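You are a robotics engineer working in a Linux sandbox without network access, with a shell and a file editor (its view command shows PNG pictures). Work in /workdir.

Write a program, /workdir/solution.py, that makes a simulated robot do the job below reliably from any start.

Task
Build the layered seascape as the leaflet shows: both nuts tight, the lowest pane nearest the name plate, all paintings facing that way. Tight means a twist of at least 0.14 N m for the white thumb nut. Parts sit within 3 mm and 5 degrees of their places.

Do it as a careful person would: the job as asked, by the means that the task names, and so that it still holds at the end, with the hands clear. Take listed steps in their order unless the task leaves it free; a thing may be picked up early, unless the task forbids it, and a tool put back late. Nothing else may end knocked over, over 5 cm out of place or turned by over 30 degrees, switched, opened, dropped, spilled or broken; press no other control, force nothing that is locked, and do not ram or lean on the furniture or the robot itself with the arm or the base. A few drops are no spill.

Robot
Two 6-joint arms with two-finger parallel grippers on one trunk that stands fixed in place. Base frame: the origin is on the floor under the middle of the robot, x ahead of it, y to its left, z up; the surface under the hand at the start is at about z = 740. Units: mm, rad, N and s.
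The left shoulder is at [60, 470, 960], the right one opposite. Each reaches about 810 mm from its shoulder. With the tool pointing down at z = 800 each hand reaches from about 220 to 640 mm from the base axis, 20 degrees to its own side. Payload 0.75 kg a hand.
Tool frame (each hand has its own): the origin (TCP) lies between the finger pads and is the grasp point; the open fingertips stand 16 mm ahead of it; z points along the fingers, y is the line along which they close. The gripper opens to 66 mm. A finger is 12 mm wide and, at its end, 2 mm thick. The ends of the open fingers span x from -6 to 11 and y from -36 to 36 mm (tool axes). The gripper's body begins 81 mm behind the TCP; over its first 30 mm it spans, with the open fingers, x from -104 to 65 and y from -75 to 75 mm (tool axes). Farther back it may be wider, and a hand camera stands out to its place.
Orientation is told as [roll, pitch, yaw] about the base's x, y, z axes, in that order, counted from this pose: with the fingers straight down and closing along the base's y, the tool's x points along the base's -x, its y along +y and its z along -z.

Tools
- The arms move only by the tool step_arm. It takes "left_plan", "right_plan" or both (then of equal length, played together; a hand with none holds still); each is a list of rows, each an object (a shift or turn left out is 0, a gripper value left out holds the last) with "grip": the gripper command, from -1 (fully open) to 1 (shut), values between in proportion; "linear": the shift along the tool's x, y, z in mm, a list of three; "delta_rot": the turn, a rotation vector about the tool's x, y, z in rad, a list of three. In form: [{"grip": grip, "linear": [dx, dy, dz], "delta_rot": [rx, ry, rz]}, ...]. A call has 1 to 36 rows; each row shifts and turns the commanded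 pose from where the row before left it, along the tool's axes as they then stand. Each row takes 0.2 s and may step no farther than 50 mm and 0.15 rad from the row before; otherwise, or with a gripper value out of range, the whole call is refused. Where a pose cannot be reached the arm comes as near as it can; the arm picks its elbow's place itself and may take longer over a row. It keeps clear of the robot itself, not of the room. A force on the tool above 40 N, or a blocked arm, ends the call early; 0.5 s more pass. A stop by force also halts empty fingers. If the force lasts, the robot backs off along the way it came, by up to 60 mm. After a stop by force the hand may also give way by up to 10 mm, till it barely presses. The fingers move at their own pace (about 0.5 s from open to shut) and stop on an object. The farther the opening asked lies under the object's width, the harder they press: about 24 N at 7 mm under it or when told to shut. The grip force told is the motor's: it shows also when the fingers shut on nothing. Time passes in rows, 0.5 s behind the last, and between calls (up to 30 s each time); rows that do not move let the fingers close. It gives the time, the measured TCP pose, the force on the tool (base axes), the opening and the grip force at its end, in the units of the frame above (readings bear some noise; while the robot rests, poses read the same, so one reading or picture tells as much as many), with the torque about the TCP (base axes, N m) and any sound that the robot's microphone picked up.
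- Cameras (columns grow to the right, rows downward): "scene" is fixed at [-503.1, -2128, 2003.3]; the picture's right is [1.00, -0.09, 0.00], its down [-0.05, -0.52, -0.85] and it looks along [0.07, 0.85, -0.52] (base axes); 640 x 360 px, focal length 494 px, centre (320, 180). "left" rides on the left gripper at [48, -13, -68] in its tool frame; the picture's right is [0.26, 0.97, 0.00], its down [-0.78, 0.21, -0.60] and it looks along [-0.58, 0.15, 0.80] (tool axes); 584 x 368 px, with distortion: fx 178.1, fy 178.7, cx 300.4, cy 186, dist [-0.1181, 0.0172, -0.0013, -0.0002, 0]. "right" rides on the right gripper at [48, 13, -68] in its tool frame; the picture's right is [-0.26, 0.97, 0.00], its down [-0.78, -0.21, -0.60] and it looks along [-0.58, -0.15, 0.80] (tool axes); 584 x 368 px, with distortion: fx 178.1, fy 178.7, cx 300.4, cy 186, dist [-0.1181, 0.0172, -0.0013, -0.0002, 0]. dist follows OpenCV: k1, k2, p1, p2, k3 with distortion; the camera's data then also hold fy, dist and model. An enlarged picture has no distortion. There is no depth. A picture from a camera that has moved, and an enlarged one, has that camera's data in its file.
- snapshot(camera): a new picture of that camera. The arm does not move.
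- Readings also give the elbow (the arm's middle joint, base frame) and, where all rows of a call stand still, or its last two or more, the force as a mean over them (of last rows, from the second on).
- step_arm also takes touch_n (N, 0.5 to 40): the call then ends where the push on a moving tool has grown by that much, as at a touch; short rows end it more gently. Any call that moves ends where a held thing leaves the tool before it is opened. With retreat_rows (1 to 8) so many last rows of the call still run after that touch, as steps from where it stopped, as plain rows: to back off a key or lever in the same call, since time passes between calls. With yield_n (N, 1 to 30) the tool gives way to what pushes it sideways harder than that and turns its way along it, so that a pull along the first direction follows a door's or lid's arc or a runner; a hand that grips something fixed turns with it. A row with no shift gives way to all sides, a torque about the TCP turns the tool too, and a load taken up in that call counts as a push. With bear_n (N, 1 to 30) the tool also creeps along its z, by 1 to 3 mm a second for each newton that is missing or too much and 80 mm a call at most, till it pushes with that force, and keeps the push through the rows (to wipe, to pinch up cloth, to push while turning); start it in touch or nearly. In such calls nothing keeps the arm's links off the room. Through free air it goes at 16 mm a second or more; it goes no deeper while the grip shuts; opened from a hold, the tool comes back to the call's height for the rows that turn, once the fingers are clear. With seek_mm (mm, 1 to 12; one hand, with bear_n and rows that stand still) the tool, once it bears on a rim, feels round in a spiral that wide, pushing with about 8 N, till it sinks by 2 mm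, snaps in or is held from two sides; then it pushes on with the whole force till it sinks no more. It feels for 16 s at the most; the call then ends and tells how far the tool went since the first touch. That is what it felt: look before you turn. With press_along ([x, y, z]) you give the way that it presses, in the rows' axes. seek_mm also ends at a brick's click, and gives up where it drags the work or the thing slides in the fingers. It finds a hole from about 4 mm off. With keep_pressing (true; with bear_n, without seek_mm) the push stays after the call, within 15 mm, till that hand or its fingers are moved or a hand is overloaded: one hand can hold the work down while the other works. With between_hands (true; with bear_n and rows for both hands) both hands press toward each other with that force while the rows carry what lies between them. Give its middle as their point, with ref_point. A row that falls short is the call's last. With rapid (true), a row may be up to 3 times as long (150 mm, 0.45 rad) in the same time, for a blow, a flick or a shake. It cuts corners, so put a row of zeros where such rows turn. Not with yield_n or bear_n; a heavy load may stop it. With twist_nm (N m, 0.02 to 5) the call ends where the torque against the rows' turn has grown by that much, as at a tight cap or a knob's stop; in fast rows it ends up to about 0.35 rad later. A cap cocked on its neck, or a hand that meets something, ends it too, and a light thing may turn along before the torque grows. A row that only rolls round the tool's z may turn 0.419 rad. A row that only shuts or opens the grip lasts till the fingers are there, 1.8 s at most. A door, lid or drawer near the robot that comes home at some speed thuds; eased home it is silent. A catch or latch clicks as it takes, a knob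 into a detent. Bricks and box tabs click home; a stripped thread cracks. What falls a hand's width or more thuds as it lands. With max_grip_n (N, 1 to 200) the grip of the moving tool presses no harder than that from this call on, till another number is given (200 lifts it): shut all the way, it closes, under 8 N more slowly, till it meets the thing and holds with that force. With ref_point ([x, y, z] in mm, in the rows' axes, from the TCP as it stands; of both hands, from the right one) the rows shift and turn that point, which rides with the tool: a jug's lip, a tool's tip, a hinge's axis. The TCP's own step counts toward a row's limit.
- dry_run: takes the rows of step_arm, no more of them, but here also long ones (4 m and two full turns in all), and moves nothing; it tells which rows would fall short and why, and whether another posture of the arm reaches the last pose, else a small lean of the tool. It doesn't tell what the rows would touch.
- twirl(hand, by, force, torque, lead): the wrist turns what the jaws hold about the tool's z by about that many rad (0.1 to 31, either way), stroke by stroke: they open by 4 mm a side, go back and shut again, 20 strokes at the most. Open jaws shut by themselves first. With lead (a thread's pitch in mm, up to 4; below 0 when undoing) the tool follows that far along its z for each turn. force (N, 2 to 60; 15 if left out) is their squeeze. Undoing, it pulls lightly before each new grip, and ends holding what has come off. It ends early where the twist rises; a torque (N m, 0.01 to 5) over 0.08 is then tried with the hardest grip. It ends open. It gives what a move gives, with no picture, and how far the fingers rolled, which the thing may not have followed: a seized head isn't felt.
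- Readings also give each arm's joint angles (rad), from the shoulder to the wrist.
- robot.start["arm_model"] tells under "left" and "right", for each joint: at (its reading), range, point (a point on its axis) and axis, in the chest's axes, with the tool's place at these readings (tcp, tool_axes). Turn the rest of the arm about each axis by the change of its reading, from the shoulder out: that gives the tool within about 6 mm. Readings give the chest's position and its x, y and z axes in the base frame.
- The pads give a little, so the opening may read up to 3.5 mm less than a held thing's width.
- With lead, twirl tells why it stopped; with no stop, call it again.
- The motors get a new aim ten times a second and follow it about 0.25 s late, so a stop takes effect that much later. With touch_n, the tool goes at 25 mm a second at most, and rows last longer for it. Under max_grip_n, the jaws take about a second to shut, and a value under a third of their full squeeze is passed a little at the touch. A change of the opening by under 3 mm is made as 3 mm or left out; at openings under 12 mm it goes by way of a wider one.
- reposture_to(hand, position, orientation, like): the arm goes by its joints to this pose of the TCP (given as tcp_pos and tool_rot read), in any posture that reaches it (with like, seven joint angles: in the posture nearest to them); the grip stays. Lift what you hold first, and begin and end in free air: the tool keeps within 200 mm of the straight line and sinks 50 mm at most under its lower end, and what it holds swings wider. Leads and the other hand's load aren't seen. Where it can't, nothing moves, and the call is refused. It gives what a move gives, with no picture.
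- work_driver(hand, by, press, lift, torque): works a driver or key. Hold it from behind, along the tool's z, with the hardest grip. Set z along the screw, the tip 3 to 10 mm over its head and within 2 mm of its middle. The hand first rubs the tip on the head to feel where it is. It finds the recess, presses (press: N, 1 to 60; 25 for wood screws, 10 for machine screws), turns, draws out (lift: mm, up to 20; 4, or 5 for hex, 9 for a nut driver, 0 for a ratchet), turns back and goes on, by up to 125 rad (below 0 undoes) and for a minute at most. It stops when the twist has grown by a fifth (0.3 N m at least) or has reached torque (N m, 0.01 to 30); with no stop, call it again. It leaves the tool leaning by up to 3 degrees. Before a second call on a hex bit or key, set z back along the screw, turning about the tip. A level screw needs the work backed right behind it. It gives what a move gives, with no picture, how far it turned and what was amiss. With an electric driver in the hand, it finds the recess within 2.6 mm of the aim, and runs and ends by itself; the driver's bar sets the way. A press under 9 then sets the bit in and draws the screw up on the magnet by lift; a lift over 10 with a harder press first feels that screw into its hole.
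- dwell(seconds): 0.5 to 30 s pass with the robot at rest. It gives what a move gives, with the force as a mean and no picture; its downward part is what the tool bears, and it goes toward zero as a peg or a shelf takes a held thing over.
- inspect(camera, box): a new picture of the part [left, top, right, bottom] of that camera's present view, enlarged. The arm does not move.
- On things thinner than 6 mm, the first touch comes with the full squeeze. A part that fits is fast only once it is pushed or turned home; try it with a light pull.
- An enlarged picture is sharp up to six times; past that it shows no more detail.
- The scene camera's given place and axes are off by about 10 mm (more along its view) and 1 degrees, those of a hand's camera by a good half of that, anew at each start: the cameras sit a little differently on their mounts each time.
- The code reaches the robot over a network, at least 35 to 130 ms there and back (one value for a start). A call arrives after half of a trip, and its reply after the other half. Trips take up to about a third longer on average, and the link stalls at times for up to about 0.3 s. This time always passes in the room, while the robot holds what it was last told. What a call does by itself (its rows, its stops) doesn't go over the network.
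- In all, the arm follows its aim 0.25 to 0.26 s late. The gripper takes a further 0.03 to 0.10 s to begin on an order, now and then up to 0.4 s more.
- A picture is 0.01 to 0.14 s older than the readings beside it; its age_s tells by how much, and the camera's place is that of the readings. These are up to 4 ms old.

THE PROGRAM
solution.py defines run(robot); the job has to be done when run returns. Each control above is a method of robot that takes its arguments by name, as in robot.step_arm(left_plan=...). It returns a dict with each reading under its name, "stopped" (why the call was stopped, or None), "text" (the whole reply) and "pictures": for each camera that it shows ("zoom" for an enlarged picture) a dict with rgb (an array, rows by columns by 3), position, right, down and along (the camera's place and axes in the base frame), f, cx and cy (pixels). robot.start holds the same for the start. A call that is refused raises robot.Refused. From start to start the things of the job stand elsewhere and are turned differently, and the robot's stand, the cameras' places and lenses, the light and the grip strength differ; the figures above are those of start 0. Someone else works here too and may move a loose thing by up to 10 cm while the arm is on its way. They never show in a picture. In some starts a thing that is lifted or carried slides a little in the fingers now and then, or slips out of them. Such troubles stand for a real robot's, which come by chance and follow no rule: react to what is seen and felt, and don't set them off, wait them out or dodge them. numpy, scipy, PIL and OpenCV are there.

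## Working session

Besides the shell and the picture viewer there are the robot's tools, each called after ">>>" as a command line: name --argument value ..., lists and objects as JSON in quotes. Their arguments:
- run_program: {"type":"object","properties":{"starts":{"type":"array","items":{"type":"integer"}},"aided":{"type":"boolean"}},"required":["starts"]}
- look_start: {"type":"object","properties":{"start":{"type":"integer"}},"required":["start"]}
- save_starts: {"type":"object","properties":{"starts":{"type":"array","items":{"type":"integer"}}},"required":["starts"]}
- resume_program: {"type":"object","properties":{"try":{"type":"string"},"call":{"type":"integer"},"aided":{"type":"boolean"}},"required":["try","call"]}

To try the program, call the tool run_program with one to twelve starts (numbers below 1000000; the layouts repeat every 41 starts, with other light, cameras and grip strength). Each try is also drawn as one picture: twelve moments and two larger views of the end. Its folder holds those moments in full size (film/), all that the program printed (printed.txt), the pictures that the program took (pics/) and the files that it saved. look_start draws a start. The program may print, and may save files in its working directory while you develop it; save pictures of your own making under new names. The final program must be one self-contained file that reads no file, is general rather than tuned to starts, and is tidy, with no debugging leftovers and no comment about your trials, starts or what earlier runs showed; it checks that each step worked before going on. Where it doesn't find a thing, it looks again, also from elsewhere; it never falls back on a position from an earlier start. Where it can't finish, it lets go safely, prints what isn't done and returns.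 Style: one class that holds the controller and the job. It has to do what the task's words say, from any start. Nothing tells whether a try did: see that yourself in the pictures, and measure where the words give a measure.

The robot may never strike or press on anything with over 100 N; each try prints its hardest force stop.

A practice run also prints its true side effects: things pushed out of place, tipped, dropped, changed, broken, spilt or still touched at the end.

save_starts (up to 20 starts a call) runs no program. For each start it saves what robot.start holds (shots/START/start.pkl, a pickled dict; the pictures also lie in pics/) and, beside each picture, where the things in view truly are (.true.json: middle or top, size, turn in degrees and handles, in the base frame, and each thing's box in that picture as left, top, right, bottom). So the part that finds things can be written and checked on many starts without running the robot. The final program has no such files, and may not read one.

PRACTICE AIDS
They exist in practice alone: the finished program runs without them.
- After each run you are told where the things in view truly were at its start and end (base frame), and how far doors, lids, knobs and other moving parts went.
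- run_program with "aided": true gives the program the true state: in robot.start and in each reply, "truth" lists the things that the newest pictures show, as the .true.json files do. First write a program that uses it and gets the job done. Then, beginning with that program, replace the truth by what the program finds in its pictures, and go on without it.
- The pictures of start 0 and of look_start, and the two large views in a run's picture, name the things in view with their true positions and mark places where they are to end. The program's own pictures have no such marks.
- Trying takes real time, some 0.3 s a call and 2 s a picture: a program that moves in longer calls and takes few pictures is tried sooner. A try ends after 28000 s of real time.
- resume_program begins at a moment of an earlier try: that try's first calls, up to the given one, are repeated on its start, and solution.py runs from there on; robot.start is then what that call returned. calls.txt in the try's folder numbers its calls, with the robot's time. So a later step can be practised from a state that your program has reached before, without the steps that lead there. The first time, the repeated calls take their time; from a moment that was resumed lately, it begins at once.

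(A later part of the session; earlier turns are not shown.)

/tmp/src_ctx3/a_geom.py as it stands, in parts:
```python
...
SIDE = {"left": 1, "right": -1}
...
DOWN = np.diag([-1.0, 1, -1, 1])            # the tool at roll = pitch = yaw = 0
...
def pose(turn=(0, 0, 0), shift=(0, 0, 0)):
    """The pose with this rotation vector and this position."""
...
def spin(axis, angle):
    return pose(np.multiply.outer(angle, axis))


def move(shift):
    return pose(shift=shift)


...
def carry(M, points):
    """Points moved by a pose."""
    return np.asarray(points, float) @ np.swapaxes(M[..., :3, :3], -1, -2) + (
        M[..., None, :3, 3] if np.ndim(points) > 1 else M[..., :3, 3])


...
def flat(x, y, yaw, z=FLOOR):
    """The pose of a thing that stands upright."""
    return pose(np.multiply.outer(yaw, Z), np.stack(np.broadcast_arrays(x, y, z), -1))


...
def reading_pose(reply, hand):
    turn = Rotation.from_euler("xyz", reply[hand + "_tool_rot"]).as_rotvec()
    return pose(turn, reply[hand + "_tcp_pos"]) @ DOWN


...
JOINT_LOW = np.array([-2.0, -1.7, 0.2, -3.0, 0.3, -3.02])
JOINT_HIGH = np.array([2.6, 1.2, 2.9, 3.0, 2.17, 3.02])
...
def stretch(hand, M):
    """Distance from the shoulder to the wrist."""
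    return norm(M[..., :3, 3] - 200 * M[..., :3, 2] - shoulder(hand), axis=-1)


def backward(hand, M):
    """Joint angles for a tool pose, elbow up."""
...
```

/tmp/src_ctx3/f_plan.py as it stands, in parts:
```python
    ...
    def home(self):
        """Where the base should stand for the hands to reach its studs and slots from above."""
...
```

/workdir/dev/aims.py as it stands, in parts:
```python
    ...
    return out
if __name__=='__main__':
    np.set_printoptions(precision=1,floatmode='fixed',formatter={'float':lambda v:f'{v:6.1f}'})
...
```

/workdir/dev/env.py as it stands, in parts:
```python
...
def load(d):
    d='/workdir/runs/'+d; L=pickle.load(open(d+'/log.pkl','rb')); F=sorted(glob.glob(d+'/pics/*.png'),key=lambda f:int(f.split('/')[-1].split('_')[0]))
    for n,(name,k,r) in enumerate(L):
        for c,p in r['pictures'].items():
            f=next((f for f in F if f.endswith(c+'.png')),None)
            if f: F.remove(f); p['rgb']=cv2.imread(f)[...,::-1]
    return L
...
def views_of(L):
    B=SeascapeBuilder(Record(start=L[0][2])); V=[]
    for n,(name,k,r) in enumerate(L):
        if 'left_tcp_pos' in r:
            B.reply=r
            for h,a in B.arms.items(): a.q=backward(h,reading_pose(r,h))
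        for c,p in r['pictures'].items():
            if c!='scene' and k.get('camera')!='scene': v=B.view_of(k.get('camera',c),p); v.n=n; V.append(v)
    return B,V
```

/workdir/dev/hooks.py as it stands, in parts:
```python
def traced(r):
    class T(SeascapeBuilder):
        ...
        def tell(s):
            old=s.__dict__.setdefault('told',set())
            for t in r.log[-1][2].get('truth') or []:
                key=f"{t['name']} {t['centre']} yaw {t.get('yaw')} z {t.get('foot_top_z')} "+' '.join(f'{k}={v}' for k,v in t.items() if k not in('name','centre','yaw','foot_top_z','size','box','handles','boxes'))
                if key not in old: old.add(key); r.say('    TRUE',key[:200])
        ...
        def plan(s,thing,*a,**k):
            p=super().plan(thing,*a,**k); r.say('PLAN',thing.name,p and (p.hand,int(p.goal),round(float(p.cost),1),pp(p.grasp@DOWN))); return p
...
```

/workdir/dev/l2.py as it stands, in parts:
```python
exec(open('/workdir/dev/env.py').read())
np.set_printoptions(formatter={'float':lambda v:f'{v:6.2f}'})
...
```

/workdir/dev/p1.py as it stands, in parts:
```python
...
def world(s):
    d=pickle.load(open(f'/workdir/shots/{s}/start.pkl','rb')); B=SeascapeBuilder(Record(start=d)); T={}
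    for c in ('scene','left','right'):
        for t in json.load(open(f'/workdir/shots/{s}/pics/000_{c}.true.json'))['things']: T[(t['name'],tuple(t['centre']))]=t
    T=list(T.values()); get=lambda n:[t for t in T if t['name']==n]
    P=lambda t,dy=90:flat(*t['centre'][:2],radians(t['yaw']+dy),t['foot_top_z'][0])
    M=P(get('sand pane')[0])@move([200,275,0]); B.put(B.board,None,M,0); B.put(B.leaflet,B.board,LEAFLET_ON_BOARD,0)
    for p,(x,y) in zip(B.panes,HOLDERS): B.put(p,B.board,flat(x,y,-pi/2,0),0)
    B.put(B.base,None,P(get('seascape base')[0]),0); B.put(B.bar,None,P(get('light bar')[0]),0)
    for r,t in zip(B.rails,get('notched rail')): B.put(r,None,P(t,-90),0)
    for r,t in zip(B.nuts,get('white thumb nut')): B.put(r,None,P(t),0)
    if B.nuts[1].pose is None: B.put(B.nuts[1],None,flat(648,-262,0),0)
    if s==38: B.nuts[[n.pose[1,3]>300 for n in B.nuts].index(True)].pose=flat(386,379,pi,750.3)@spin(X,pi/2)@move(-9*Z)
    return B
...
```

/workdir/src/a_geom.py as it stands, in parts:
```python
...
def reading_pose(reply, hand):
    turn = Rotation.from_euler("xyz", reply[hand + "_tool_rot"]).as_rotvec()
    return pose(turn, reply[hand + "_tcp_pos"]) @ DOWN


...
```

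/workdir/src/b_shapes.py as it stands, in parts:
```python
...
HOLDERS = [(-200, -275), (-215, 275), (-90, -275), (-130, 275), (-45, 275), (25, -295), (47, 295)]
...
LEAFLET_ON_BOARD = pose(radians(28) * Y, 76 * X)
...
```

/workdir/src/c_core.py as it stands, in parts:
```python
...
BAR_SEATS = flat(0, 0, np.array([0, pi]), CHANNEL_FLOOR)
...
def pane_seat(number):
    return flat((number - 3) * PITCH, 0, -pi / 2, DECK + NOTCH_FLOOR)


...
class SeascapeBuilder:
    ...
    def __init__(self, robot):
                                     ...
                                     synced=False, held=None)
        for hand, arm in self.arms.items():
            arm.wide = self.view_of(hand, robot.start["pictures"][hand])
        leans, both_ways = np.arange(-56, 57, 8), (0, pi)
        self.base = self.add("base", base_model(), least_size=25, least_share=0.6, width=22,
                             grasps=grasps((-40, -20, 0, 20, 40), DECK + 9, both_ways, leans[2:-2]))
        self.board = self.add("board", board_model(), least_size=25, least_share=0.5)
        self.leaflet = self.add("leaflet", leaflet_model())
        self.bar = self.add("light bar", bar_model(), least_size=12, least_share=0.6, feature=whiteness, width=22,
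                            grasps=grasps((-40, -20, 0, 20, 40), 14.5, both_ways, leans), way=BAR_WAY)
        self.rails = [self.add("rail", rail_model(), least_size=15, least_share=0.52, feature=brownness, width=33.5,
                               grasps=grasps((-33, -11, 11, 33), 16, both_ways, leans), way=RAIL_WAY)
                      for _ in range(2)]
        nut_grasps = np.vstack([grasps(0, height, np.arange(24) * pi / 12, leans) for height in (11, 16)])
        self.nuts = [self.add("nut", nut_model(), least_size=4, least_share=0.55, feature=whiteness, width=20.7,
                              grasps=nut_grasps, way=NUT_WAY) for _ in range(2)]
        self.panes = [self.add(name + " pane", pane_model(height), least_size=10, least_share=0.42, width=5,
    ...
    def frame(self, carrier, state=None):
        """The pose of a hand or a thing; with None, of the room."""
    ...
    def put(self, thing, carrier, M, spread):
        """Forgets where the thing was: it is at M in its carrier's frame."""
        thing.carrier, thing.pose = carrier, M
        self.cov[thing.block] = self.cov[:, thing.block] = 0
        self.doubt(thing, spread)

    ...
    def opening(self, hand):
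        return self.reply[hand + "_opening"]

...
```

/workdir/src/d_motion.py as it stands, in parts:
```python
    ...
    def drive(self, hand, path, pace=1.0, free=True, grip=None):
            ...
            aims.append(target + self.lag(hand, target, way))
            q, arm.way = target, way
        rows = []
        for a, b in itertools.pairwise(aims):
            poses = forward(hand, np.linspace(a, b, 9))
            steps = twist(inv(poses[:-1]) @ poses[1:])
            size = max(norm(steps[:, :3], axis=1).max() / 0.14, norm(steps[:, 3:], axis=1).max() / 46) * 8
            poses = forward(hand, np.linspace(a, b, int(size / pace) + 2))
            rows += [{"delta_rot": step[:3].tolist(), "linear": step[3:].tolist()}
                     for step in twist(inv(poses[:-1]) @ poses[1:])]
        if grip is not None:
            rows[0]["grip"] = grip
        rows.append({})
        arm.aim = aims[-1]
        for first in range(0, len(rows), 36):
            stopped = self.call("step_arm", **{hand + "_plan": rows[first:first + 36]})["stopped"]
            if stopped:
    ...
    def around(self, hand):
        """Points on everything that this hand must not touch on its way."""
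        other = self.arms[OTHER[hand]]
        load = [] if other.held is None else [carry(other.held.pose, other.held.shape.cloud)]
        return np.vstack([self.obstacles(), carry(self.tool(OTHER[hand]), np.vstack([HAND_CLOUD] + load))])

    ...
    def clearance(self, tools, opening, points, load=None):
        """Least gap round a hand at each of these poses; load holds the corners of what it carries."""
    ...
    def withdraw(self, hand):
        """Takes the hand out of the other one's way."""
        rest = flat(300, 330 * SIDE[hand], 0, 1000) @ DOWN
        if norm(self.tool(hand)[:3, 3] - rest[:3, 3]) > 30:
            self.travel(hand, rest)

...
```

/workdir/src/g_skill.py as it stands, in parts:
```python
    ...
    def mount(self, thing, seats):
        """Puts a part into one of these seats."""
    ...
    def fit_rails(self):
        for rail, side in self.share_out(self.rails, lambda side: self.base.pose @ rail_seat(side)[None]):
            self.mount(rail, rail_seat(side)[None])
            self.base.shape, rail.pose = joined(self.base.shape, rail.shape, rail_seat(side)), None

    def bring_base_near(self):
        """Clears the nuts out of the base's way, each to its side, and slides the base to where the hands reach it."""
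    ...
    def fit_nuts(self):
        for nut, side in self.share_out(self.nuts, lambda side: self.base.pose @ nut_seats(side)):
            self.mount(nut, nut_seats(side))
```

```bash
cd /workdir && cat > dev/off.py <<'EOF'
# offline dry run of the job's logic: perfect arms and eyes
exec(open('/workdir/dev/env.py').read())
class Off(SeascapeBuilder):
    out=''; t=95; between=None; turned=0; worst=(99,''); audit=False
    def lag(s,hand,q,way): return np.zeros(6)
    def sync(s,hand): s.arms[hand].synced=True
    def photograph(s,hand,points=None): s.t+=.3; return Record(hand=hand)
    def see(s,view,thing,motion=None): return True
    def see_fingers(s,view): pass
    def locate(s,thing,views=None): raise RuntimeError('locate '+thing.name)
    def take_hold(s,thing,plan):
        s.between=thing; s.turned=0; s.out+=f" {thing.name[:4]}:{plan.hand[0]}{plan.cost:.0f}/{degrees(np.arccos(min(1,-(s.frame(thing)@plan.grasp)[2,2]))):.0f}"; return super().take_hold(thing,plan)
    def set_down(s,hand,M): s.out+=f">({M[0,3]:.0f},{M[1,3]:.0f})"; super().set_down(hand,M)
    def drag(s,goal): s.out+=f" home({goal[0,3]:.0f},{goal[1,3]:.0f})"; super().drag(goal)
    def travel(s,hand,goal,grip=None):
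        s.audit=True; out=super().travel(hand,goal,grip); s.audit=False; return out
    def fake(s,**a):
        r=dict(s.reply); r['stopped']=None
        for h in SIDE:
            if h+'_plan' not in a: continue
            M=reading_pose(r,h); P=[]
            for row in a[h+'_plan']:
                M=M@pose(row.get('delta_rot',(0,0,0)),row.get('linear',(0,0,0))); s.t+=.2; P.append(M)
                if 'grip' in row:
                    o=33*(1-row['grip']); r[h+'_opening']=max(o,s.between.width-1) if s.between is not None else o
                if not row.get('linear'): s.turned+=max(row.get('delta_rot',[0]*3)[2],0)
                q=backward(h,M)
                if stretch(h,M)>604 or (q<JOINT_LOW-.1).any() or (q>JOINT_HIGH+.1).any(): s.out+=f' !reach{stretch(h,M):.0f}{q.round(1)}' if '!reach' not in s.out[-60:] else ''
            if s.audit:
                held=s.arms[h].held; g=s.clearance(np.array(P),r[h+'_opening'],s.around(h),None if held is None else carry(held.pose,held.shape.corners)).min()
                if g<0: s.out+=f' !gap{g:.0f}'
            r[h+'_tcp_pos']=M[:3,3]; r[h+'_tool_rot']=Rotation.from_matrix((M@DOWN)[:3,:3]).as_euler('xyz'); r[h+'_moment']=np.array([0,0,.25*(s.turned>40)]); s.t+=.6
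        return r
def world(s):
    d=pickle.load(open(f'/workdir/shots/{s}/start.pkl','rb')); rob=Record(start=d,Refused=ZeroDivisionError); B=Off(rob); rob.step_arm=B.fake; T={}
    for c in ('scene','left','right'):
        for t in json.load(open(f'/workdir/shots/{s}/pics/000_{c}.true.json'))['things']: T[(t['name'],tuple(t['centre']))]=t
    T=list(T.values()); get=lambda n:[t for t in T if t['name']==n]
    P=lambda t,dy=90:flat(*t['centre'][:2],radians(t['yaw']+dy),t['foot_top_z'][0])
    M=P(get('sand pane')[0])@move([200,275,0]); B.put(B.board,None,M,0); B.put(B.leaflet,B.board,LEAFLET_ON_BOARD,0)
    for p,(x,y) in zip(B.panes,HOLDERS): B.put(p,B.board,flat(x,y,-pi/2,0),0)
    B.put(B.base,None,P(get('seascape base')[0]),0); B.put(B.bar,None,P(get('light bar')[0]),0)
    for r,t in zip(B.rails,get('notched rail')): B.put(r,None,P(t,-90),0)
    for r,t in zip(B.nuts,get('white thumb nut')): B.put(r,None,P(t),0)
    if B.nuts[1].pose is None: B.put(B.nuts[1],None,flat(*{10:(648,-262),19:(598,-303),27:(596,-297)}[s],0),0)
    if s==38: B.nuts[[n.pose[1,3]>300 for n in B.nuts].index(True)].pose=flat(386,379,pi,750.3)@spin(X,pi/2)@move(-9*Z)
    return B
def job(B):
    B.mount(B.bar,BAR_SEATS); B.fit_rails(); B.bring_base_near(); B.fit_nuts()
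    for k,p in enumerate(B.panes): B.mount(p,pane_seat(k)[None])
if __name__=='__main__':
  for s in map(int,sys.argv[1:]):
    t0=time.time(); B=world(s)
    for h in SIDE: B.withdraw(h)
    try: job(B)
    except RuntimeError as e: B.out+=' FAIL '+str(e)
    print(s,B.out,f'sim {B.t:.0f} cpu {time.time()-t0:.0f}',flush=True)
EOF
export OMP_NUM_THREADS=1 OPENBLAS_NUM_THREADS=1; (python3 dev/off.py 0 1 3 & python3 dev/off.py 4 6 7; wait)
```

```text
4  ligh:l4/48 !reach360[0.8 0.3 2.1 1.8 0.2 1.2] rail:l0/16 rail:r1/32 home(423,13) base:l1/32 nut:r2/0 nut:l0/0 sand:r-0/8 surf:l0/8 wave:r0/16 boat:l0/16 ligh:l0/16 hill:r1/32 suns:l9/56 sim 570 cpu 5
0  ligh:l2/32 rail:l0/16 rail:r4/16>(355,-30) rail:r1/32 nut:r0/8>(355,-150) nut:l2/8>(355,170) home(427,15) base:l1/32 nut:r0/0 nut:l0/0 sand:r-0/8 surf:l0/8 wave:r0/16 boat:l0/16 ligh:l0/24 hill:r3/40 suns:l7/48 sim 638 cpu 9
6  ligh:l1/32 rail:l0/8 rail:r1/24 home(416,24) base:l1/32 nut:r0/0 nut:l2/0 sand:r-0/8 surf:l0/0 wave:r0/16 boat:l0/8 ligh:l0/16 hill:r3/40 suns:l1/24 sim 553 cpu 5
1  ligh:l2/40 rail:l7/8 rail:r1/32 home(426,7) base:l1/40 nut:r0/0 nut:l0/0 sand:r-0/8 surf:l0/8 wave:r0/16 boat:l0/16 ligh:l0/24 hill:r4/40 suns:l4/40 sim 577 cpu 5
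7  ligh:l1/32 rail:l0/16 rail:r1/24 home(434,11) base:l1/32 nut:r0/0 nut:l1/0 sand:r-0/8 surf:l0/8 wave:r0/16 boat:l0/16 ligh:l0/24 hill:r3/40 suns:l3/40 sim 560 cpu 5
3  ligh:l0/16 rail:l0/8 rail:r0/16 nut:r0/8>(297,-149) home(384,16) base:l0/16 nut:r0/0 nut:l1/0 sand:r-0/8 surf:l0/0 wave:r0/8 boat:l0/8 ligh:l0/8 hill:r0/24 suns:l0/24 sim 581 cpu 5
```

>>> run_program --starts '[42,44,45,47,49,50,52,54]' --aided true

```text
start 42: the program ran to its end; ended at 108 s after 56 calls; force stops 0; side effects: none; picture: runs/020_start42/film.png
truly, at the start (base frame, mm): seascape base middle [535.0, 24.0, 778.0], turned -89.0 degrees; light bar middle [390.0, 34.0, 758.0], turned 7.0 degrees; notched rail middle [523.0, 177.0, 763.0], turned -110.0 degrees; notched rail middle [547.0, -115.0, 763.0], turned -89.0 degrees; sand pane middle [409.0, -253.0, 775.0], turned -89.0 degrees; surf pane middle [386.0, 297.0, 781.0], turned -89.0 degrees; wave pane middle [519.0, -252.0, 787.0], turned -89.0 degrees; boat pane middle [471.0, 298.0, 793.0], turned -89.0 degrees; lighthouse pane middle [556.0, 299.0, 799.0], turned -89.0 degrees; hill pane middle [634.0, -270.0, 805.0], turned -89.0 degrees; sunset pane middle [648.0, 320.0, 811.0], turned -89.0 degrees; white thumb nut middle [467.0, -219.0, 759.0], turned -22.0 degrees; white thumb nut middle [340.0, 254.0, 759.0], turned 17.0 degrees; seascape board middle [605.0, 25.0, 751.0], turned -89.0 degrees; seascape leaflet middle [777.0, 27.0, 883.0], turned -89.0 degrees
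truly, at the end (base frame, mm): seascape base middle [535.0, 24.0, 778.0], turned -89.0 degrees; light bar middle [388.0, 33.0, 758.0], turned 6.0 degrees; notched rail middle [523.0, 177.0, 763.0], turned -110.0 degrees; notched rail middle [547.0, -115.0, 763.0], turned -89.0 degrees; sand pane middle [409.0, -253.0, 775.0], turned -89.0 degrees; surf pane middle [386.0, 297.0, 781.0], turned -89.0 degrees; wave pane middle [519.0, -252.0, 787.0], turned -89.0 degrees; boat pane middle [471.0, 298.0, 793.0], turned -89.0 degrees; lighthouse pane middle [556.0, 299.0, 799.0], turned -89.0 degrees; hill pane middle [634.0, -270.0, 805.0], turned -89.0 degrees; sunset pane middle [648.0, 320.0, 811.0], turned -89.0 degrees; white thumb nut middle [467.0, -219.0, 759.0], turned -22.0 degrees; white thumb nut middle [340.0, 254.0, 759.0], turned 17.0 degrees; seascape board middle [605.0, 25.0, 751.0], turned -89.0 degrees; seascape leaflet middle [777.0, 27.0, 883.0], turned -89.0 degrees; teal t-shirt middle [523.0, -620.0, 770.0], its own corners (two of the hem, then the upper outer ends) [[446.0, -599.0, 742.0], [512.0, -649.0, 745.0], [511.0, -706.0, 741.0], [468.0, -531.0, 741.0]], the middle of its top edge [622.0, -645.0, 749.0], 18% lying open
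Traceback (most recent call last):
  File "solution.py", line 877, in drive
    stopped = self.call("step_arm", **{hand + "_plan": rows[first:first + 36]})["stopped"]
              ~~~~~~~~~^^^^^^^^^^^^^^^^^^^^^^^^^^^^^^^^^^^^^^^^^^^^^^^^^^^^^^^^
  File "solution.py", line 811, in call
    raise LookupError(f"the {arm.held.name} has left the fingers")
LookupError: the light bar has left the fingers

start 44: the program ran to its end; ended at 163 s after 87 calls; force stops 0; side effects: none; picture: runs/020_start44/film.png
truly, at the start (base frame, mm): seascape base middle [475.0, 32.0, 778.0], turned -90.0 degrees; light bar middle [298.0, -63.0, 758.0], turned 6.0 degrees; notched rail middle [484.0, 171.0, 763.0], turned 90.0 degrees; notched rail middle [486.0, -108.0, 763.0], turned -90.0 degrees; sand pane middle [347.0, -244.0, 775.0], turned -90.0 degrees; surf pane middle [329.0, 306.0, 781.0], turned -90.0 degrees; wave pane middle [457.0, -243.0, 787.0], turned -90.0 degrees; boat pane middle [414.0, 306.0, 793.0], turned -90.0 degrees; lighthouse pane middle [499.0, 307.0, 799.0], turned -90.0 degrees; hill pane middle [572.0, -263.0, 805.0], turned -90.0 degrees; sunset pane middle [591.0, 327.0, 811.0], turned -90.0 degrees; white thumb nut middle [346.0, -72.0, 759.0], turned 39.0 degrees; white thumb nut middle [351.0, 220.0, 759.0], turned -175.0 degrees; seascape board middle [545.0, 32.0, 751.0], turned -90.0 degrees; seascape leaflet middle [717.0, 33.0, 883.0], turned -90.0 degrees
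truly, at the end (base frame, mm): seascape base middle [475.0, 32.0, 778.0], turned -90.0 degrees; light bar middle [475.0, 32.0, 771.0], turned 91.0 degrees; notched rail middle [484.0, 171.0, 763.0], turned 90.0 degrees; notched rail middle [486.0, -108.0, 763.0], turned -90.0 degrees; sand pane middle [347.0, -244.0, 775.0], turned -90.0 degrees; surf pane middle [329.0, 306.0, 781.0], turned -90.0 degrees; wave pane middle [457.0, -243.0, 787.0], turned -90.0 degrees; boat pane middle [414.0, 306.0, 793.0], turned -90.0 degrees; lighthouse pane middle [499.0, 307.0, 799.0], turned -90.0 degrees; hill pane middle [572.0, -263.0, 805.0], turned -90.0 degrees; sunset pane middle [591.0, 327.0, 811.0], turned -90.0 degrees; white thumb nut middle [346.0, -72.0, 759.0], turned 39.0 degrees; seascape board middle [545.0, 32.0, 751.0], turned -90.0 degrees; seascape leaflet middle [717.0, 33.0, 883.0], turned -90.0 degrees; teal t-shirt middle [474.0, -570.0, 770.0], its own corners (two of the hem, then the upper outer ends) [[396.0, -549.0, 742.0], [462.0, -599.0, 745.0], [461.0, -656.0, 741.0], [418.0, -481.0, 741.0]], the middle of its top edge [572.0, -595.0, 749.0], 18% lying open
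Traceback (most recent call last):
  File "solution.py", line 1565, in g
    r.say(name.upper(),*[getattr(x,'name',x) for x in a if isinstance(x,str) or hasattr(x,'name')]); out=f(s,*a,**k)
                                                                                                         ~^^^^^^^^^^
  File "solution.py", line 1435, in stage
    raise RuntimeError(f"no hand can take the {thing.name} to its place")
RuntimeError: no hand can take the rail to its place

start 45: the program ran to its end; ended at 255 s after 140 calls; force stops 0; side effects: sea nut1 is still touched; picture: runs/020_start45/film.png
truly, at the start (base frame, mm): seascape base middle [531.0, 26.0, 778.0], turned -91.0 degrees; light bar middle [370.0, 65.0, 758.0], turned -152.0 degrees; notched rail middle [544.0, 165.0, 763.0], turned 89.0 degrees; notched rail middle [539.0, -113.0, 763.0], turned -91.0 degrees; sand pane middle [396.0, -247.0, 775.0], turned -91.0 degrees; surf pane middle [391.0, 304.0, 781.0], turned -91.0 degrees; wave pane middle [506.0, -249.0, 787.0], turned -91.0 degrees; boat pane middle [476.0, 302.0, 793.0], turned -91.0 degrees; lighthouse pane middle [561.0, 301.0, 799.0], turned -91.0 degrees; hill pane middle [621.0, -271.0, 805.0], turned -91.0 degrees; sunset pane middle [654.0, 319.0, 811.0], turned -91.0 degrees; white thumb nut middle [459.0, -198.0, 759.0], turned 127.0 degrees; white thumb nut middle [420.0, 204.0, 759.0], turned 76.0 degrees; seascape board middle [601.0, 25.0, 751.0], turned -91.0 degrees
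truly, at the end (base frame, mm): seascape base middle [468.0, 18.0, 778.0], turned -89.0 degrees; light bar middle [468.0, 18.0, 771.0], turned -89.0 degrees; notched rail middle [468.0, 83.0, 785.0], turned 91.0 degrees; notched rail middle [470.0, -47.0, 785.0], turned -89.0 degrees; sand pane middle [396.0, -247.0, 775.0], turned -91.0 degrees; surf pane middle [391.0, 304.0, 781.0], turned -91.0 degrees; wave pane middle [506.0, -249.0, 787.0], turned -91.0 degrees; boat pane middle [476.0, 302.0, 793.0], turned -91.0 degrees; lighthouse pane middle [561.0, 301.0, 799.0], turned -91.0 degrees; sunset pane middle [654.0, 319.0, 811.0], turned -91.0 degrees; white thumb nut middle [459.0, -198.0, 759.0], turned 127.0 degrees; white thumb nut middle [303.0, 329.0, 987.0], turned 165.0 degrees; seascape board middle [601.0, 25.0, 751.0], turned -91.0 degrees; seascape leaflet middle [773.0, 22.0, 883.0], turned -91.0 degrees; blue glass block middle [625.0, 478.0, 751.0], turned 75.0 degrees
Traceback (most recent call last):
  File "solution.py", line 1156, in locate
    views = self.survey()
  File "solution.py", line 1554, in survey
    if s.surveys>MAXSURVEY: raise KeyboardInterrupt('dev survey limit')
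                            ^^^^^^^^^^^^^^^^^^^^^^^^^^^^^^^^^^^^^^^^^^^
KeyboardInterrupt: dev survey limit

start 47: the program ran to its end; ended at 105 s after 55 calls; force stops 0; side effects: none; picture: runs/020_start47/film.png
truly, at the start (base frame, mm): seascape base middle [507.0, 31.0, 778.0], turned -86.0 degrees; light bar middle [327.0, 125.0, 758.0], turned -168.0 degrees; notched rail middle [507.0, 170.0, 763.0], turned 94.0 degrees; notched rail middle [486.0, -116.0, 763.0], turned -74.0 degrees; sand pane middle [398.0, -253.0, 775.0], turned -86.0 degrees; surf pane middle [343.0, 294.0, 781.0], turned -86.0 degrees; wave pane middle [508.0, -245.0, 787.0], turned -86.0 degrees; boat pane middle [428.0, 301.0, 793.0], turned -86.0 degrees; lighthouse pane middle [512.0, 307.0, 799.0], turned -86.0 degrees; hill pane middle [624.0, -257.0, 805.0], turned -86.0 degrees; sunset pane middle [603.0, 333.0, 811.0], turned -86.0 degrees; white thumb nut middle [347.0, -164.0, 759.0], turned -152.0 degrees; white thumb nut middle [308.0, 258.0, 759.0], turned -45.0 degrees; seascape board middle [577.0, 36.0, 751.0], turned -86.0 degrees; seascape leaflet middle [748.0, 48.0, 883.0], turned -86.0 degrees; teal t-shirt middle [473.0, -570.0, 770.0], its own corners (two of the hem, then the upper outer ends) [[396.0, -549.0, 742.0], [462.0, -599.0, 745.0], [461.0, -656.0, 741.0], [418.0, -481.0, 741.0]], the middle of its top edge [572.0, -595.0, 749.0], 18% lying open
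truly, at the end (base frame, mm): seascape base middle [507.0, 31.0, 778.0], turned -86.0 degrees; light bar middle [327.0, 126.0, 758.0], turned -169.0 degrees; notched rail middle [507.0, 170.0, 763.0], turned 94.0 degrees; notched rail middle [486.0, -116.0, 763.0], turned -74.0 degrees; sand pane middle [398.0, -253.0, 775.0], turned -86.0 degrees; surf pane middle [343.0, 294.0, 781.0], turned -86.0 degrees; wave pane middle [508.0, -245.0, 787.0], turned -86.0 degrees; boat pane middle [428.0, 301.0, 793.0], turned -86.0 degrees; lighthouse pane middle [512.0, 307.0, 799.0], turned -86.0 degrees; hill pane middle [624.0, -257.0, 805.0], turned -86.0 degrees; sunset pane middle [603.0, 333.0, 811.0], turned -86.0 degrees; white thumb nut middle [347.0, -164.0, 759.0], turned -152.0 degrees; white thumb nut middle [308.0, 258.0, 759.0], turned -45.0 degrees; seascape board middle [577.0, 36.0, 751.0], turned -86.0 degrees; teal t-shirt middle [473.0, -570.0, 770.0], its own corners (two of the hem, then the upper outer ends) [[396.0, -549.0, 742.0], [462.0, -599.0, 745.0], [461.0, -656.0, 741.0], [418.0, -481.0, 741.0]], the middle of its top edge [572.0, -595.0, 749.0], 18% lying open; seascape leaflet middle [748.0, 48.0, 883.0], turned -86.0 degrees
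Traceback (most recent call last):
  File "solution.py", line 877, in drive
    stopped = self.call("step_arm", **{hand + "_plan": rows[first:first + 36]})["stopped"]
              ~~~~~~~~~^^^^^^^^^^^^^^^^^^^^^^^^^^^^^^^^^^^^^^^^^^^^^^^^^^^^^^^^
  File "solution.py", line 811, in call
    raise LookupError(f"the {arm.held.name} has left the fingers")
LookupError: the light bar has left the fingers

start 49: the program ran to its end; ended at 471 s after 236 calls; force stops 0; side effects: none; picture: runs/020_start49/film.png
truly, at the start (base frame, mm): seascape base middle [485.0, -20.0, 778.0], turned -90.0 degrees; light bar middle [336.0, -68.0, 758.0], turned -177.0 degrees; notched rail middle [299.0, 290.0, 763.0], turned 175.0 degrees; notched rail middle [495.0, -159.0, 763.0], turned -90.0 degrees; sand pane middle [355.0, -295.0, 775.0], turned -90.0 degrees; surf pane middle [340.0, 255.0, 781.0], turned -90.0 degrees; wave pane middle [465.0, -295.0, 787.0], turned -90.0 degrees; boat pane middle [425.0, 255.0, 793.0], turned -90.0 degrees; lighthouse pane middle [510.0, 255.0, 799.0], turned -90.0 degrees; hill pane middle [580.0, -315.0, 805.0], turned -90.0 degrees; sunset pane middle [603.0, 275.0, 811.0], turned -90.0 degrees; white thumb nut middle [430.0, -261.0, 759.0], turned 27.0 degrees; white thumb nut middle [375.0, 277.0, 759.0], turned 30.0 degrees; seascape board middle [555.0, -20.0, 751.0], turned -90.0 degrees
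truly, at the end (base frame, mm): seascape base middle [420.0, -30.0, 778.0], turned -100.0 degrees; light bar middle [419.0, -30.0, 771.0], turned 80.0 degrees; notched rail middle [432.0, 34.0, 785.0], turned 80.0 degrees; notched rail middle [408.0, -94.0, 785.0], turned -100.0 degrees; sand pane middle [355.0, -295.0, 775.0], turned -90.0 degrees; surf pane middle [340.0, 255.0, 781.0], turned -90.0 degrees; wave pane middle [465.0, -295.0, 787.0], turned -90.0 degrees; boat pane middle [425.0, 255.0, 793.0], turned -90.0 degrees; lighthouse pane middle [510.0, 255.0, 799.0], turned -90.0 degrees; hill pane middle [580.0, -315.0, 805.0], turned -90.0 degrees; sunset pane middle [605.0, 275.0, 811.0], turned -90.0 degrees; white thumb nut middle [430.0, -261.0, 759.0], turned 28.0 degrees; white thumb nut middle [433.0, 40.0, 810.0], turned -115.0 degrees; seascape board middle [555.0, -20.0, 751.0], turned -90.0 degrees; seascape leaflet middle [727.0, -20.0, 883.0], turned -90.0 degrees; blue glass block middle [575.0, 428.0, 751.0], turned 75.0 degrees
Traceback (most recent call last):
  File "solution.py", line 1565, in g
    r.say(name.upper(),*[getattr(x,'name',x) for x in a if isinstance(x,str) or hasattr(x,'name')]); out=f(s,*a,**k)
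                                                                                                         ~^^^^^^^^^^
  File "solution.py", line 1371, in screw
    raise RuntimeError("a nut doesn't get tight")
RuntimeError: a nut doesn't get tight

start 50: the program ran to its end; ended at 396 s after 235 calls; force stops 0; side effects: none; picture: runs/020_start50/film.png
truly, at the start (base frame, mm): seascape base middle [487.0, 139.0, 778.0], turned -88.0 degrees; light bar middle [337.0, 133.0, 758.0], turned 2.0 degrees; notched rail middle [491.0, 278.0, 763.0], turned 92.0 degrees; notched rail middle [502.0, 0.0, 763.0], turned -88.0 degrees; sand pane middle [367.0, -141.0, 775.0], turned -88.0 degrees; surf pane middle [332.0, 408.0, 781.0], turned -88.0 degrees; wave pane middle [476.0, -137.0, 787.0], turned -88.0 degrees; boat pane middle [417.0, 411.0, 793.0], turned -88.0 degrees; lighthouse pane middle [502.0, 414.0, 799.0], turned -88.0 degrees; hill pane middle [592.0, -153.0, 805.0], turned -88.0 degrees; sunset pane middle [593.0, 438.0, 811.0], turned -88.0 degrees; white thumb nut middle [289.0, 80.0, 759.0], turned -85.0 degrees; white thumb nut middle [358.0, 14.0, 759.0], turned 51.0 degrees; seascape board middle [556.0, 141.0, 751.0], turned -88.0 degrees; seascape leaflet middle [728.0, 147.0, 883.0], turned -88.0 degrees; teal t-shirt middle [473.0, -470.0, 770.0], its own corners (two of the hem, then the upper outer ends) [[396.0, -449.0, 742.0], [462.0, -499.0, 745.0], [461.0, -556.0, 741.0], [418.0, -381.0, 741.0]], the middle of its top edge [572.0, -495.0, 749.0], 18% lying open
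truly, at the end (base frame, mm): seascape base middle [398.0, 135.0, 778.0], turned -90.0 degrees; light bar middle [397.0, 135.0, 771.0], turned -90.0 degrees; notched rail middle [397.0, 200.0, 785.0], turned 90.0 degrees; notched rail middle [398.0, 69.0, 785.0], turned -90.0 degrees; sand pane middle [367.0, -141.0, 775.0], turned -88.0 degrees; surf pane middle [332.0, 408.0, 781.0], turned -88.0 degrees; wave pane middle [477.0, -137.0, 787.0], turned -88.0 degrees; boat pane middle [417.0, 411.0, 793.0], turned -88.0 degrees; lighthouse pane middle [502.0, 414.0, 799.0], turned -88.0 degrees; hill pane middle [592.0, -153.0, 805.0], turned -88.0 degrees; sunset pane middle [595.0, 438.0, 811.0], turned -88.0 degrees; white thumb nut middle [397.0, 207.0, 807.0], turned -73.0 degrees; white thumb nut middle [540.0, 280.0, 759.0], turned 52.0 degrees; seascape board middle [557.0, 141.0, 751.0], turned -88.0 degrees; teal t-shirt middle [473.0, -470.0, 770.0], its own corners (two of the hem, then the upper outer ends) [[396.0, -449.0, 742.0], [462.0, -499.0, 745.0], [461.0, -556.0, 741.0], [418.0, -381.0, 741.0]], the middle of its top edge [572.0, -495.0, 749.0], 18% lying open; seascape leaflet middle [728.0, 147.0, 883.0], turned -88.0 degrees
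Traceback (most recent call last):
  File "solution.py", line 1565, in g
    r.say(name.upper(),*[getattr(x,'name',x) for x in a if isinstance(x,str) or hasattr(x,'name')]); out=f(s,*a,**k)
                                                                                                         ~^^^^^^^^^^
  File "solution.py", line 1371, in screw
    raise RuntimeError("a nut doesn't get tight")
RuntimeError: a nut doesn't get tight

start 52: the program ran to its end; ended at 678 s after 389 calls; force stops 0; side effects: none; picture: runs/020_start52/film.png
truly, at the start (base frame, mm): seascape base middle [480.0, -17.0, 778.0], turned -89.0 degrees; light bar middle [330.0, -19.0, 758.0], turned 1.0 degrees; notched rail middle [489.0, 122.0, 763.0], turned 91.0 degrees; notched rail middle [492.0, -156.0, 763.0], turned -89.0 degrees; sand pane middle [353.0, -294.0, 775.0], turned -89.0 degrees; surf pane middle [333.0, 256.0, 781.0], turned -89.0 degrees; wave pane middle [463.0, -293.0, 787.0], turned -89.0 degrees; boat pane middle [418.0, 257.0, 793.0], turned -89.0 degrees; lighthouse pane middle [503.0, 258.0, 799.0], turned -89.0 degrees; hill pane middle [578.0, -311.0, 805.0], turned -89.0 degrees; sunset pane middle [595.0, 279.0, 811.0], turned -89.0 degrees; white thumb nut middle [294.0, -168.0, 759.0], turned -113.0 degrees; white thumb nut middle [389.0, 334.0, 759.0], turned -65.0 degrees; seascape board middle [550.0, -17.0, 751.0], turned -89.0 degrees; seascape leaflet middle [722.0, -15.0, 883.0], turned -89.0 degrees
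truly, at the end (base frame, mm): seascape base middle [402.0, 4.0, 778.0], turned -95.0 degrees; light bar middle [401.0, 3.0, 771.0], turned -94.0 degrees; notched rail middle [406.0, 69.0, 785.0], turned 85.0 degrees; notched rail middle [397.0, -62.0, 785.0], turned -95.0 degrees; sand pane middle [336.0, 9.0, 806.0], turned -94.0 degrees; surf pane middle [358.0, 7.0, 812.0], turned -94.0 degrees; wave pane middle [380.0, 5.0, 818.0], turned -94.0 degrees; boat pane middle [402.0, 4.0, 824.0], turned -94.0 degrees; lighthouse pane middle [424.0, 2.0, 830.0], turned -94.0 degrees; hill pane middle [445.0, 0.0, 836.0], turned -94.0 degrees; sunset pane middle [467.0, -2.0, 842.0], turned -94.0 degrees; white thumb nut middle [396.0, -68.0, 807.0], turned -27.0 degrees; white thumb nut middle [407.0, 75.0, 807.0], turned 83.0 degrees; blue glass block middle [575.0, 428.0, 751.0], turned 75.0 degrees; green glass block middle [572.0, 543.0, 751.0], turned -15.0 degrees; teal t-shirt middle [474.0, -670.0, 770.0], its own corners (two of the hem, then the upper outer ends) [[396.0, -649.0, 742.0], [462.0, -699.0, 745.0], [461.0, -756.0, 741.0], [419.0, -581.0, 741.0]], the middle of its top edge [572.0, -695.0, 749.0], 18% lying open

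start 54: the program ran to its end; ended at 266 s after 155 calls; force stops 1, the hardest at 40 N; side effects: sea light is still touched; picture: runs/020_start54/film.png
truly, at the start (base frame, mm): seascape base middle [521.0, 11.0, 778.0], turned -90.0 degrees; light bar middle [371.0, 12.0, 758.0], turned 0.0 degrees; notched rail middle [531.0, 151.0, 763.0], turned 90.0 degrees; notched rail middle [531.0, -128.0, 763.0], turned -90.0 degrees; sand pane middle [391.0, -264.0, 775.0], turned -90.0 degrees; surf pane middle [377.0, 287.0, 781.0], turned -90.0 degrees; wave pane middle [501.0, -264.0, 787.0], turned -90.0 degrees; boat pane middle [462.0, 286.0, 793.0], turned -90.0 degrees; lighthouse pane middle [547.0, 286.0, 799.0], turned -90.0 degrees; hill pane middle [616.0, -284.0, 805.0], turned -90.0 degrees; sunset pane middle [639.0, 306.0, 811.0], turned -90.0 degrees; white thumb nut middle [360.0, 180.0, 759.0], turned 64.0 degrees; white thumb nut middle [492.0, 226.0, 759.0], turned 147.0 degrees; seascape board middle [591.0, 11.0, 751.0], turned -90.0 degrees; teal t-shirt middle [523.0, -620.0, 770.0], its own corners (two of the hem, then the upper outer ends) [[446.0, -599.0, 742.0], [512.0, -649.0, 745.0], [511.0, -706.0, 741.0], [468.0, -531.0, 741.0]], the middle of its top edge [622.0, -645.0, 749.0], 18% lying open
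truly, at the end (base frame, mm): seascape base middle [490.0, 43.0, 778.0], turned -96.0 degrees; light bar middle [428.0, 102.0, 786.0], turned 73.0 degrees; notched rail middle [531.0, 153.0, 763.0], turned 88.0 degrees; notched rail middle [531.0, -128.0, 763.0], turned -90.0 degrees; sand pane middle [391.0, -264.0, 775.0], turned -90.0 degrees; surf pane middle [377.0, 286.0, 781.0], turned -90.0 degrees; wave pane middle [501.0, -264.0, 787.0], turned -90.0 degrees; boat pane middle [462.0, 286.0, 793.0], turned -90.0 degrees; lighthouse pane middle [547.0, 286.0, 799.0], turned -90.0 degrees; hill pane middle [616.0, -284.0, 805.0], turned -90.0 degrees; sunset pane middle [642.0, 306.0, 811.0], turned -90.0 degrees; white thumb nut middle [361.0, 180.0, 759.0], turned 64.0 degrees; white thumb nut middle [492.0, 226.0, 759.0], turned 147.0 degrees; seascape board middle [591.0, 11.0, 751.0], turned -90.0 degrees; seascape leaflet middle [763.0, 11.0, 883.0], turned -90.0 degrees; blue glass block middle [625.0, 478.0, 751.0], turned 75.0 degrees
Traceback (most recent call last):
  File "solution.py", line 1565, in g
    r.say(name.upper(),*[getattr(x,'name',x) for x in a if isinstance(x,str) or hasattr(x,'name')]); out=f(s,*a,**k)
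                                                                                                         ~^^^^^^^^^^
  File "solution.py", line 1455, in mount
    raise RuntimeError(f"the {thing.name} doesn't go into its place")
RuntimeError: the light bar doesn't go into its place
```

View /workdir/runs/020_start52/film.png

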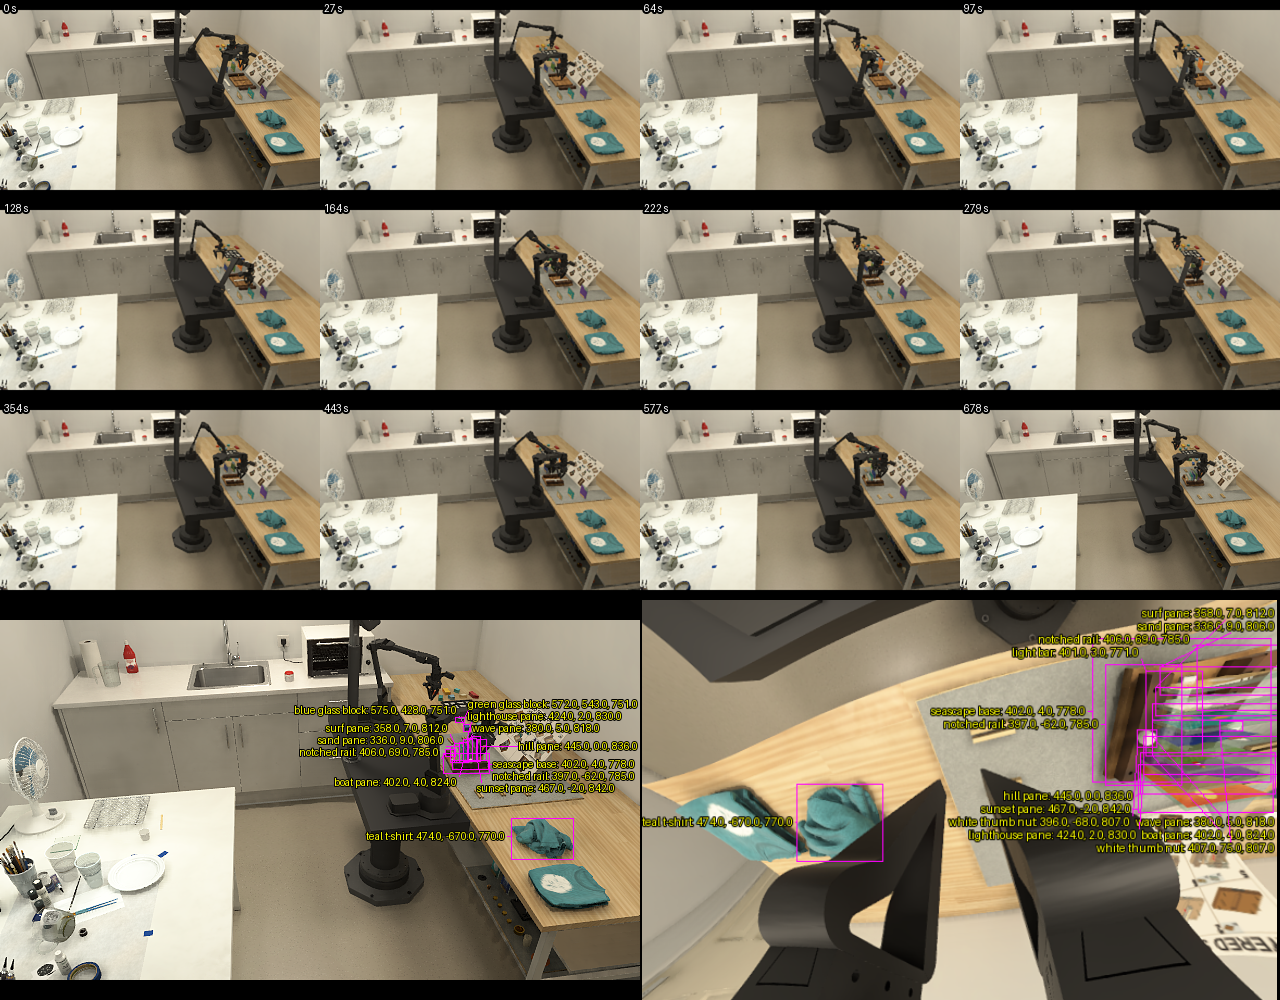

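```bash
cd /workdir/runs && grep -E "MARK|roll.*-2\.[2-7] |roll.*-2\.[2-6]5|TEXT" 020_start52/log.txt | cut -c1-150 | head -50; for s in 42 47; do echo == $s; sed -n '/MARK found/,$p' 020_start$s/log.txt | grep -v "^ *File\|^    \|TRUE [^l]" | cut -c1-190 | head -24; done
```

```text
46 MARK found t 87.2
67 MARK bar t 124.5
109 MARK rails t 185.8
120 MARK near t 210.9
170   roll right -2.7 0 twist 0.056 op 19.2 22.9 F [-13.2, -13.8, 3.0] tool [ -2.74 -70.94  68.31]
171   roll right -2.65 None twist 0.129 op 19.2 23.0 F [-2.0, -0.9, 4.6] tool [ -2.63 -70.84  68.31]
172   roll right -2.6 None twist 0.196 op 19.2 22.9 F [-6.9, -5.8, 3.4] tool [ -2.53 -70.84  68.31]
173   roll right -2.55 None twist 0.279 op 19.2 23.2 F [-5.6, -3.6, 4.1] tool [ -2.53 -70.74  68.22]
174   roll right -2.5 None twist 0.189 op 19.4 22.9 F [-1.6, 0.7, 5.1] tool [ -2.33 -70.63  68.21]
175   roll right -2.45 None twist 0.196 op 19.4 22.6 F [-6.7, -6.2, 3.2] tool [ -2.21 -70.63  68.13]
176   roll right -2.4 None twist 0.15 op 19.5 23.2 F [-2.6, -2.8, 4.3] tool [ -2.21 -70.73  68.23]
177   roll right -2.35 None twist 0.174 op 19.5 23.2 F [-6.2, -4.3, 3.9] tool [ -2.11 -70.72  68.13]
178   roll right -2.3 None twist 0.102 op 19.5 23.2 F [-1.4, -0.5, 4.9] tool [ -1.89 -70.62  68.15]
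179   roll right -2.25 None twist 0.119 op 19.4 23.0 F [-10.0, -11.1, 1.7] tool [ -1.82 -70.72  68.12]
180   roll right -2.2 None twist 0.072 op 19.2 23.0 F [-2.2, -1.3, 4.3] tool [ -1.7  -70.72  68.04]
219   TEXT stopped in row 15 (left hand): the held thing left the tool; the commanded pose is now the measured one
221   roll left -2.7 0 twist 0.187 op 19.2 22.4 F [3.0, -6.0, -0.4] tool [ 0.88 72.78 70.58]
222   roll left -2.65 None twist 0.156 op 19.2 23.1 F [2.6, -4.9, -0.4] tool [ 1.18 72.9  70.58]
223   roll left -2.6 None twist 0.158 op 19.2 23.0 F [2.7, -4.2, 0.0] tool [ 1.38 73.01 70.59]
224   roll left -2.55 None twist 0.208 op 19.2 23.0 F [3.5, -4.7, 0.6] tool [ 1.68 73.02 70.59]
225   roll left -2.5 None twist 0.274 op 19.2 22.9 F [-5.3, 5.1, -0.1] tool [ 1.87 73.23 70.59]
226   roll left -2.45 None twist 0.239 op 19.4 22.8 F [1.5, -2.3, -0.1] tool [ 2.25 73.66 70.69]
232 MARK nuts t 453.2
263 MARK sand t 495.7
284 MARK surf t 526.9
305 MARK wave t 557.4
326 MARK boat t 587.3
346 MARK lighthouse t 614.0
367 MARK hill t 643.9
388 MARK sunset t 674.1
== 42
47 MARK found t 90.4
47 MOUNT light bar
47 STAGE light bar
47 PLAN light bar ('left', 1, 1.9, '(7.3,0.0,20.5|0.0,32.0,0.0)')
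47 STAGE -> ..
47 PICK light bar
47 TAKE_HOLD light bar
48  travel right True [ 300. -330. 1000.] miss [-1.75  0.98  1.76]
49  travel left True [384.43  42.45 805.6 ] miss [ 0.7   0.56 -0.13]
50   see light bar True 0.92/172/1.6 0.92/172/1.7 0.94/172/1.7 moved (-0.5,-0.4,1.8|0.2,0.0,0.1) pose (386.0,35.0,750.1|0.1,0.0,97.5)
51   glide left True miss [ 2.8  -1.89  1.54] [-0.43 -0.71 -0.1 ] F [-1.8, 3.7, 5.3] op 38.0 
52   glide left True miss [-1.05  1.44 -1.68] [ 0.27  0.11 -0.09] F [2.7, -2.5, 5.0] op 38.0 
53   glide left True miss [-0.89  0.36 -1.27] [ 0.2   0.24 -0.22] F [-9.0, 9.2, 7.0] op 38.0 
54   grip left 0 -> 21.1 21.7
54 TAKE_HOLD -> True
55   glide left True miss [-0.77  0.48 -1.99] [ 0.26  0.24 -0.02] F [9.9, -10.4, -9.3] op 21.1 in base (-145.2,11.5,33.3|0.3,-0.2,95.9)
55 PICK -> True
55 INSERT left
55 APPROACH left
56 STOPPED step_arm stopped in row 7 (left hand): the held thing left the tool; the commanded pose is now the measured one
56   TEXT stopped in row 7 (left hand): the held thing left the tool; the commanded pose is now the measured one
56 Traceback (most recent call last):
LookupError: the light bar has left the fingers

== 47
47 MARK found t 87.0
47 MOUNT light bar
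47 STAGE light bar
47 PLAN light bar ('left', 0, 0.8, '(-7.3,0.0,20.5|-49.6,0.0,173.0)')
47 STAGE -> ..
47 PICK light bar
47 TAKE_HOLD light bar
48  travel right True [ 300. -330. 1000.] miss [ 0.92 -1.05  0.4 ]
49  travel left True [330.25 118.24 805.62] miss [-1.36  1.01  0.58]
50   see light bar True 0.95/166/1.2 0.95/166/1.0 0.95/166/0.7 moved (1.3,-0.8,0.6|-0.1,-0.1,-0.1) pose (329.1,126.2,750.1|-0.0,-0.0,101.7)
51   glide left True miss [ 0.84 -1.74  2.96] [-0.31 -0.25 -0.03] F [-3.3, 5.6, 4.9] op 37.9 
52   glide left True miss [-0.79  1.3  -1.44] [0.05 0.03 0.1 ] F [0.1, 0.3, 3.5] op 37.9 
53   glide left True miss [ 0.52  0.92 -0.75] [0.45 0.12 0.04] F [-11.7, 16.0, 5.7] op 37.9 
54   grip left 0 -> 21.0 27.0
54 TAKE_HOLD -> True
55 STOPPED step_arm stopped in row 5 (left hand): the held thing left the tool; the commanded pose is now the measured one
55   TEXT stopped in row 5 (left hand): the held thing left the tool; the commanded pose is now the measured one
55 Traceback (most recent call last):
LookupError: the light bar has left the fingers
```

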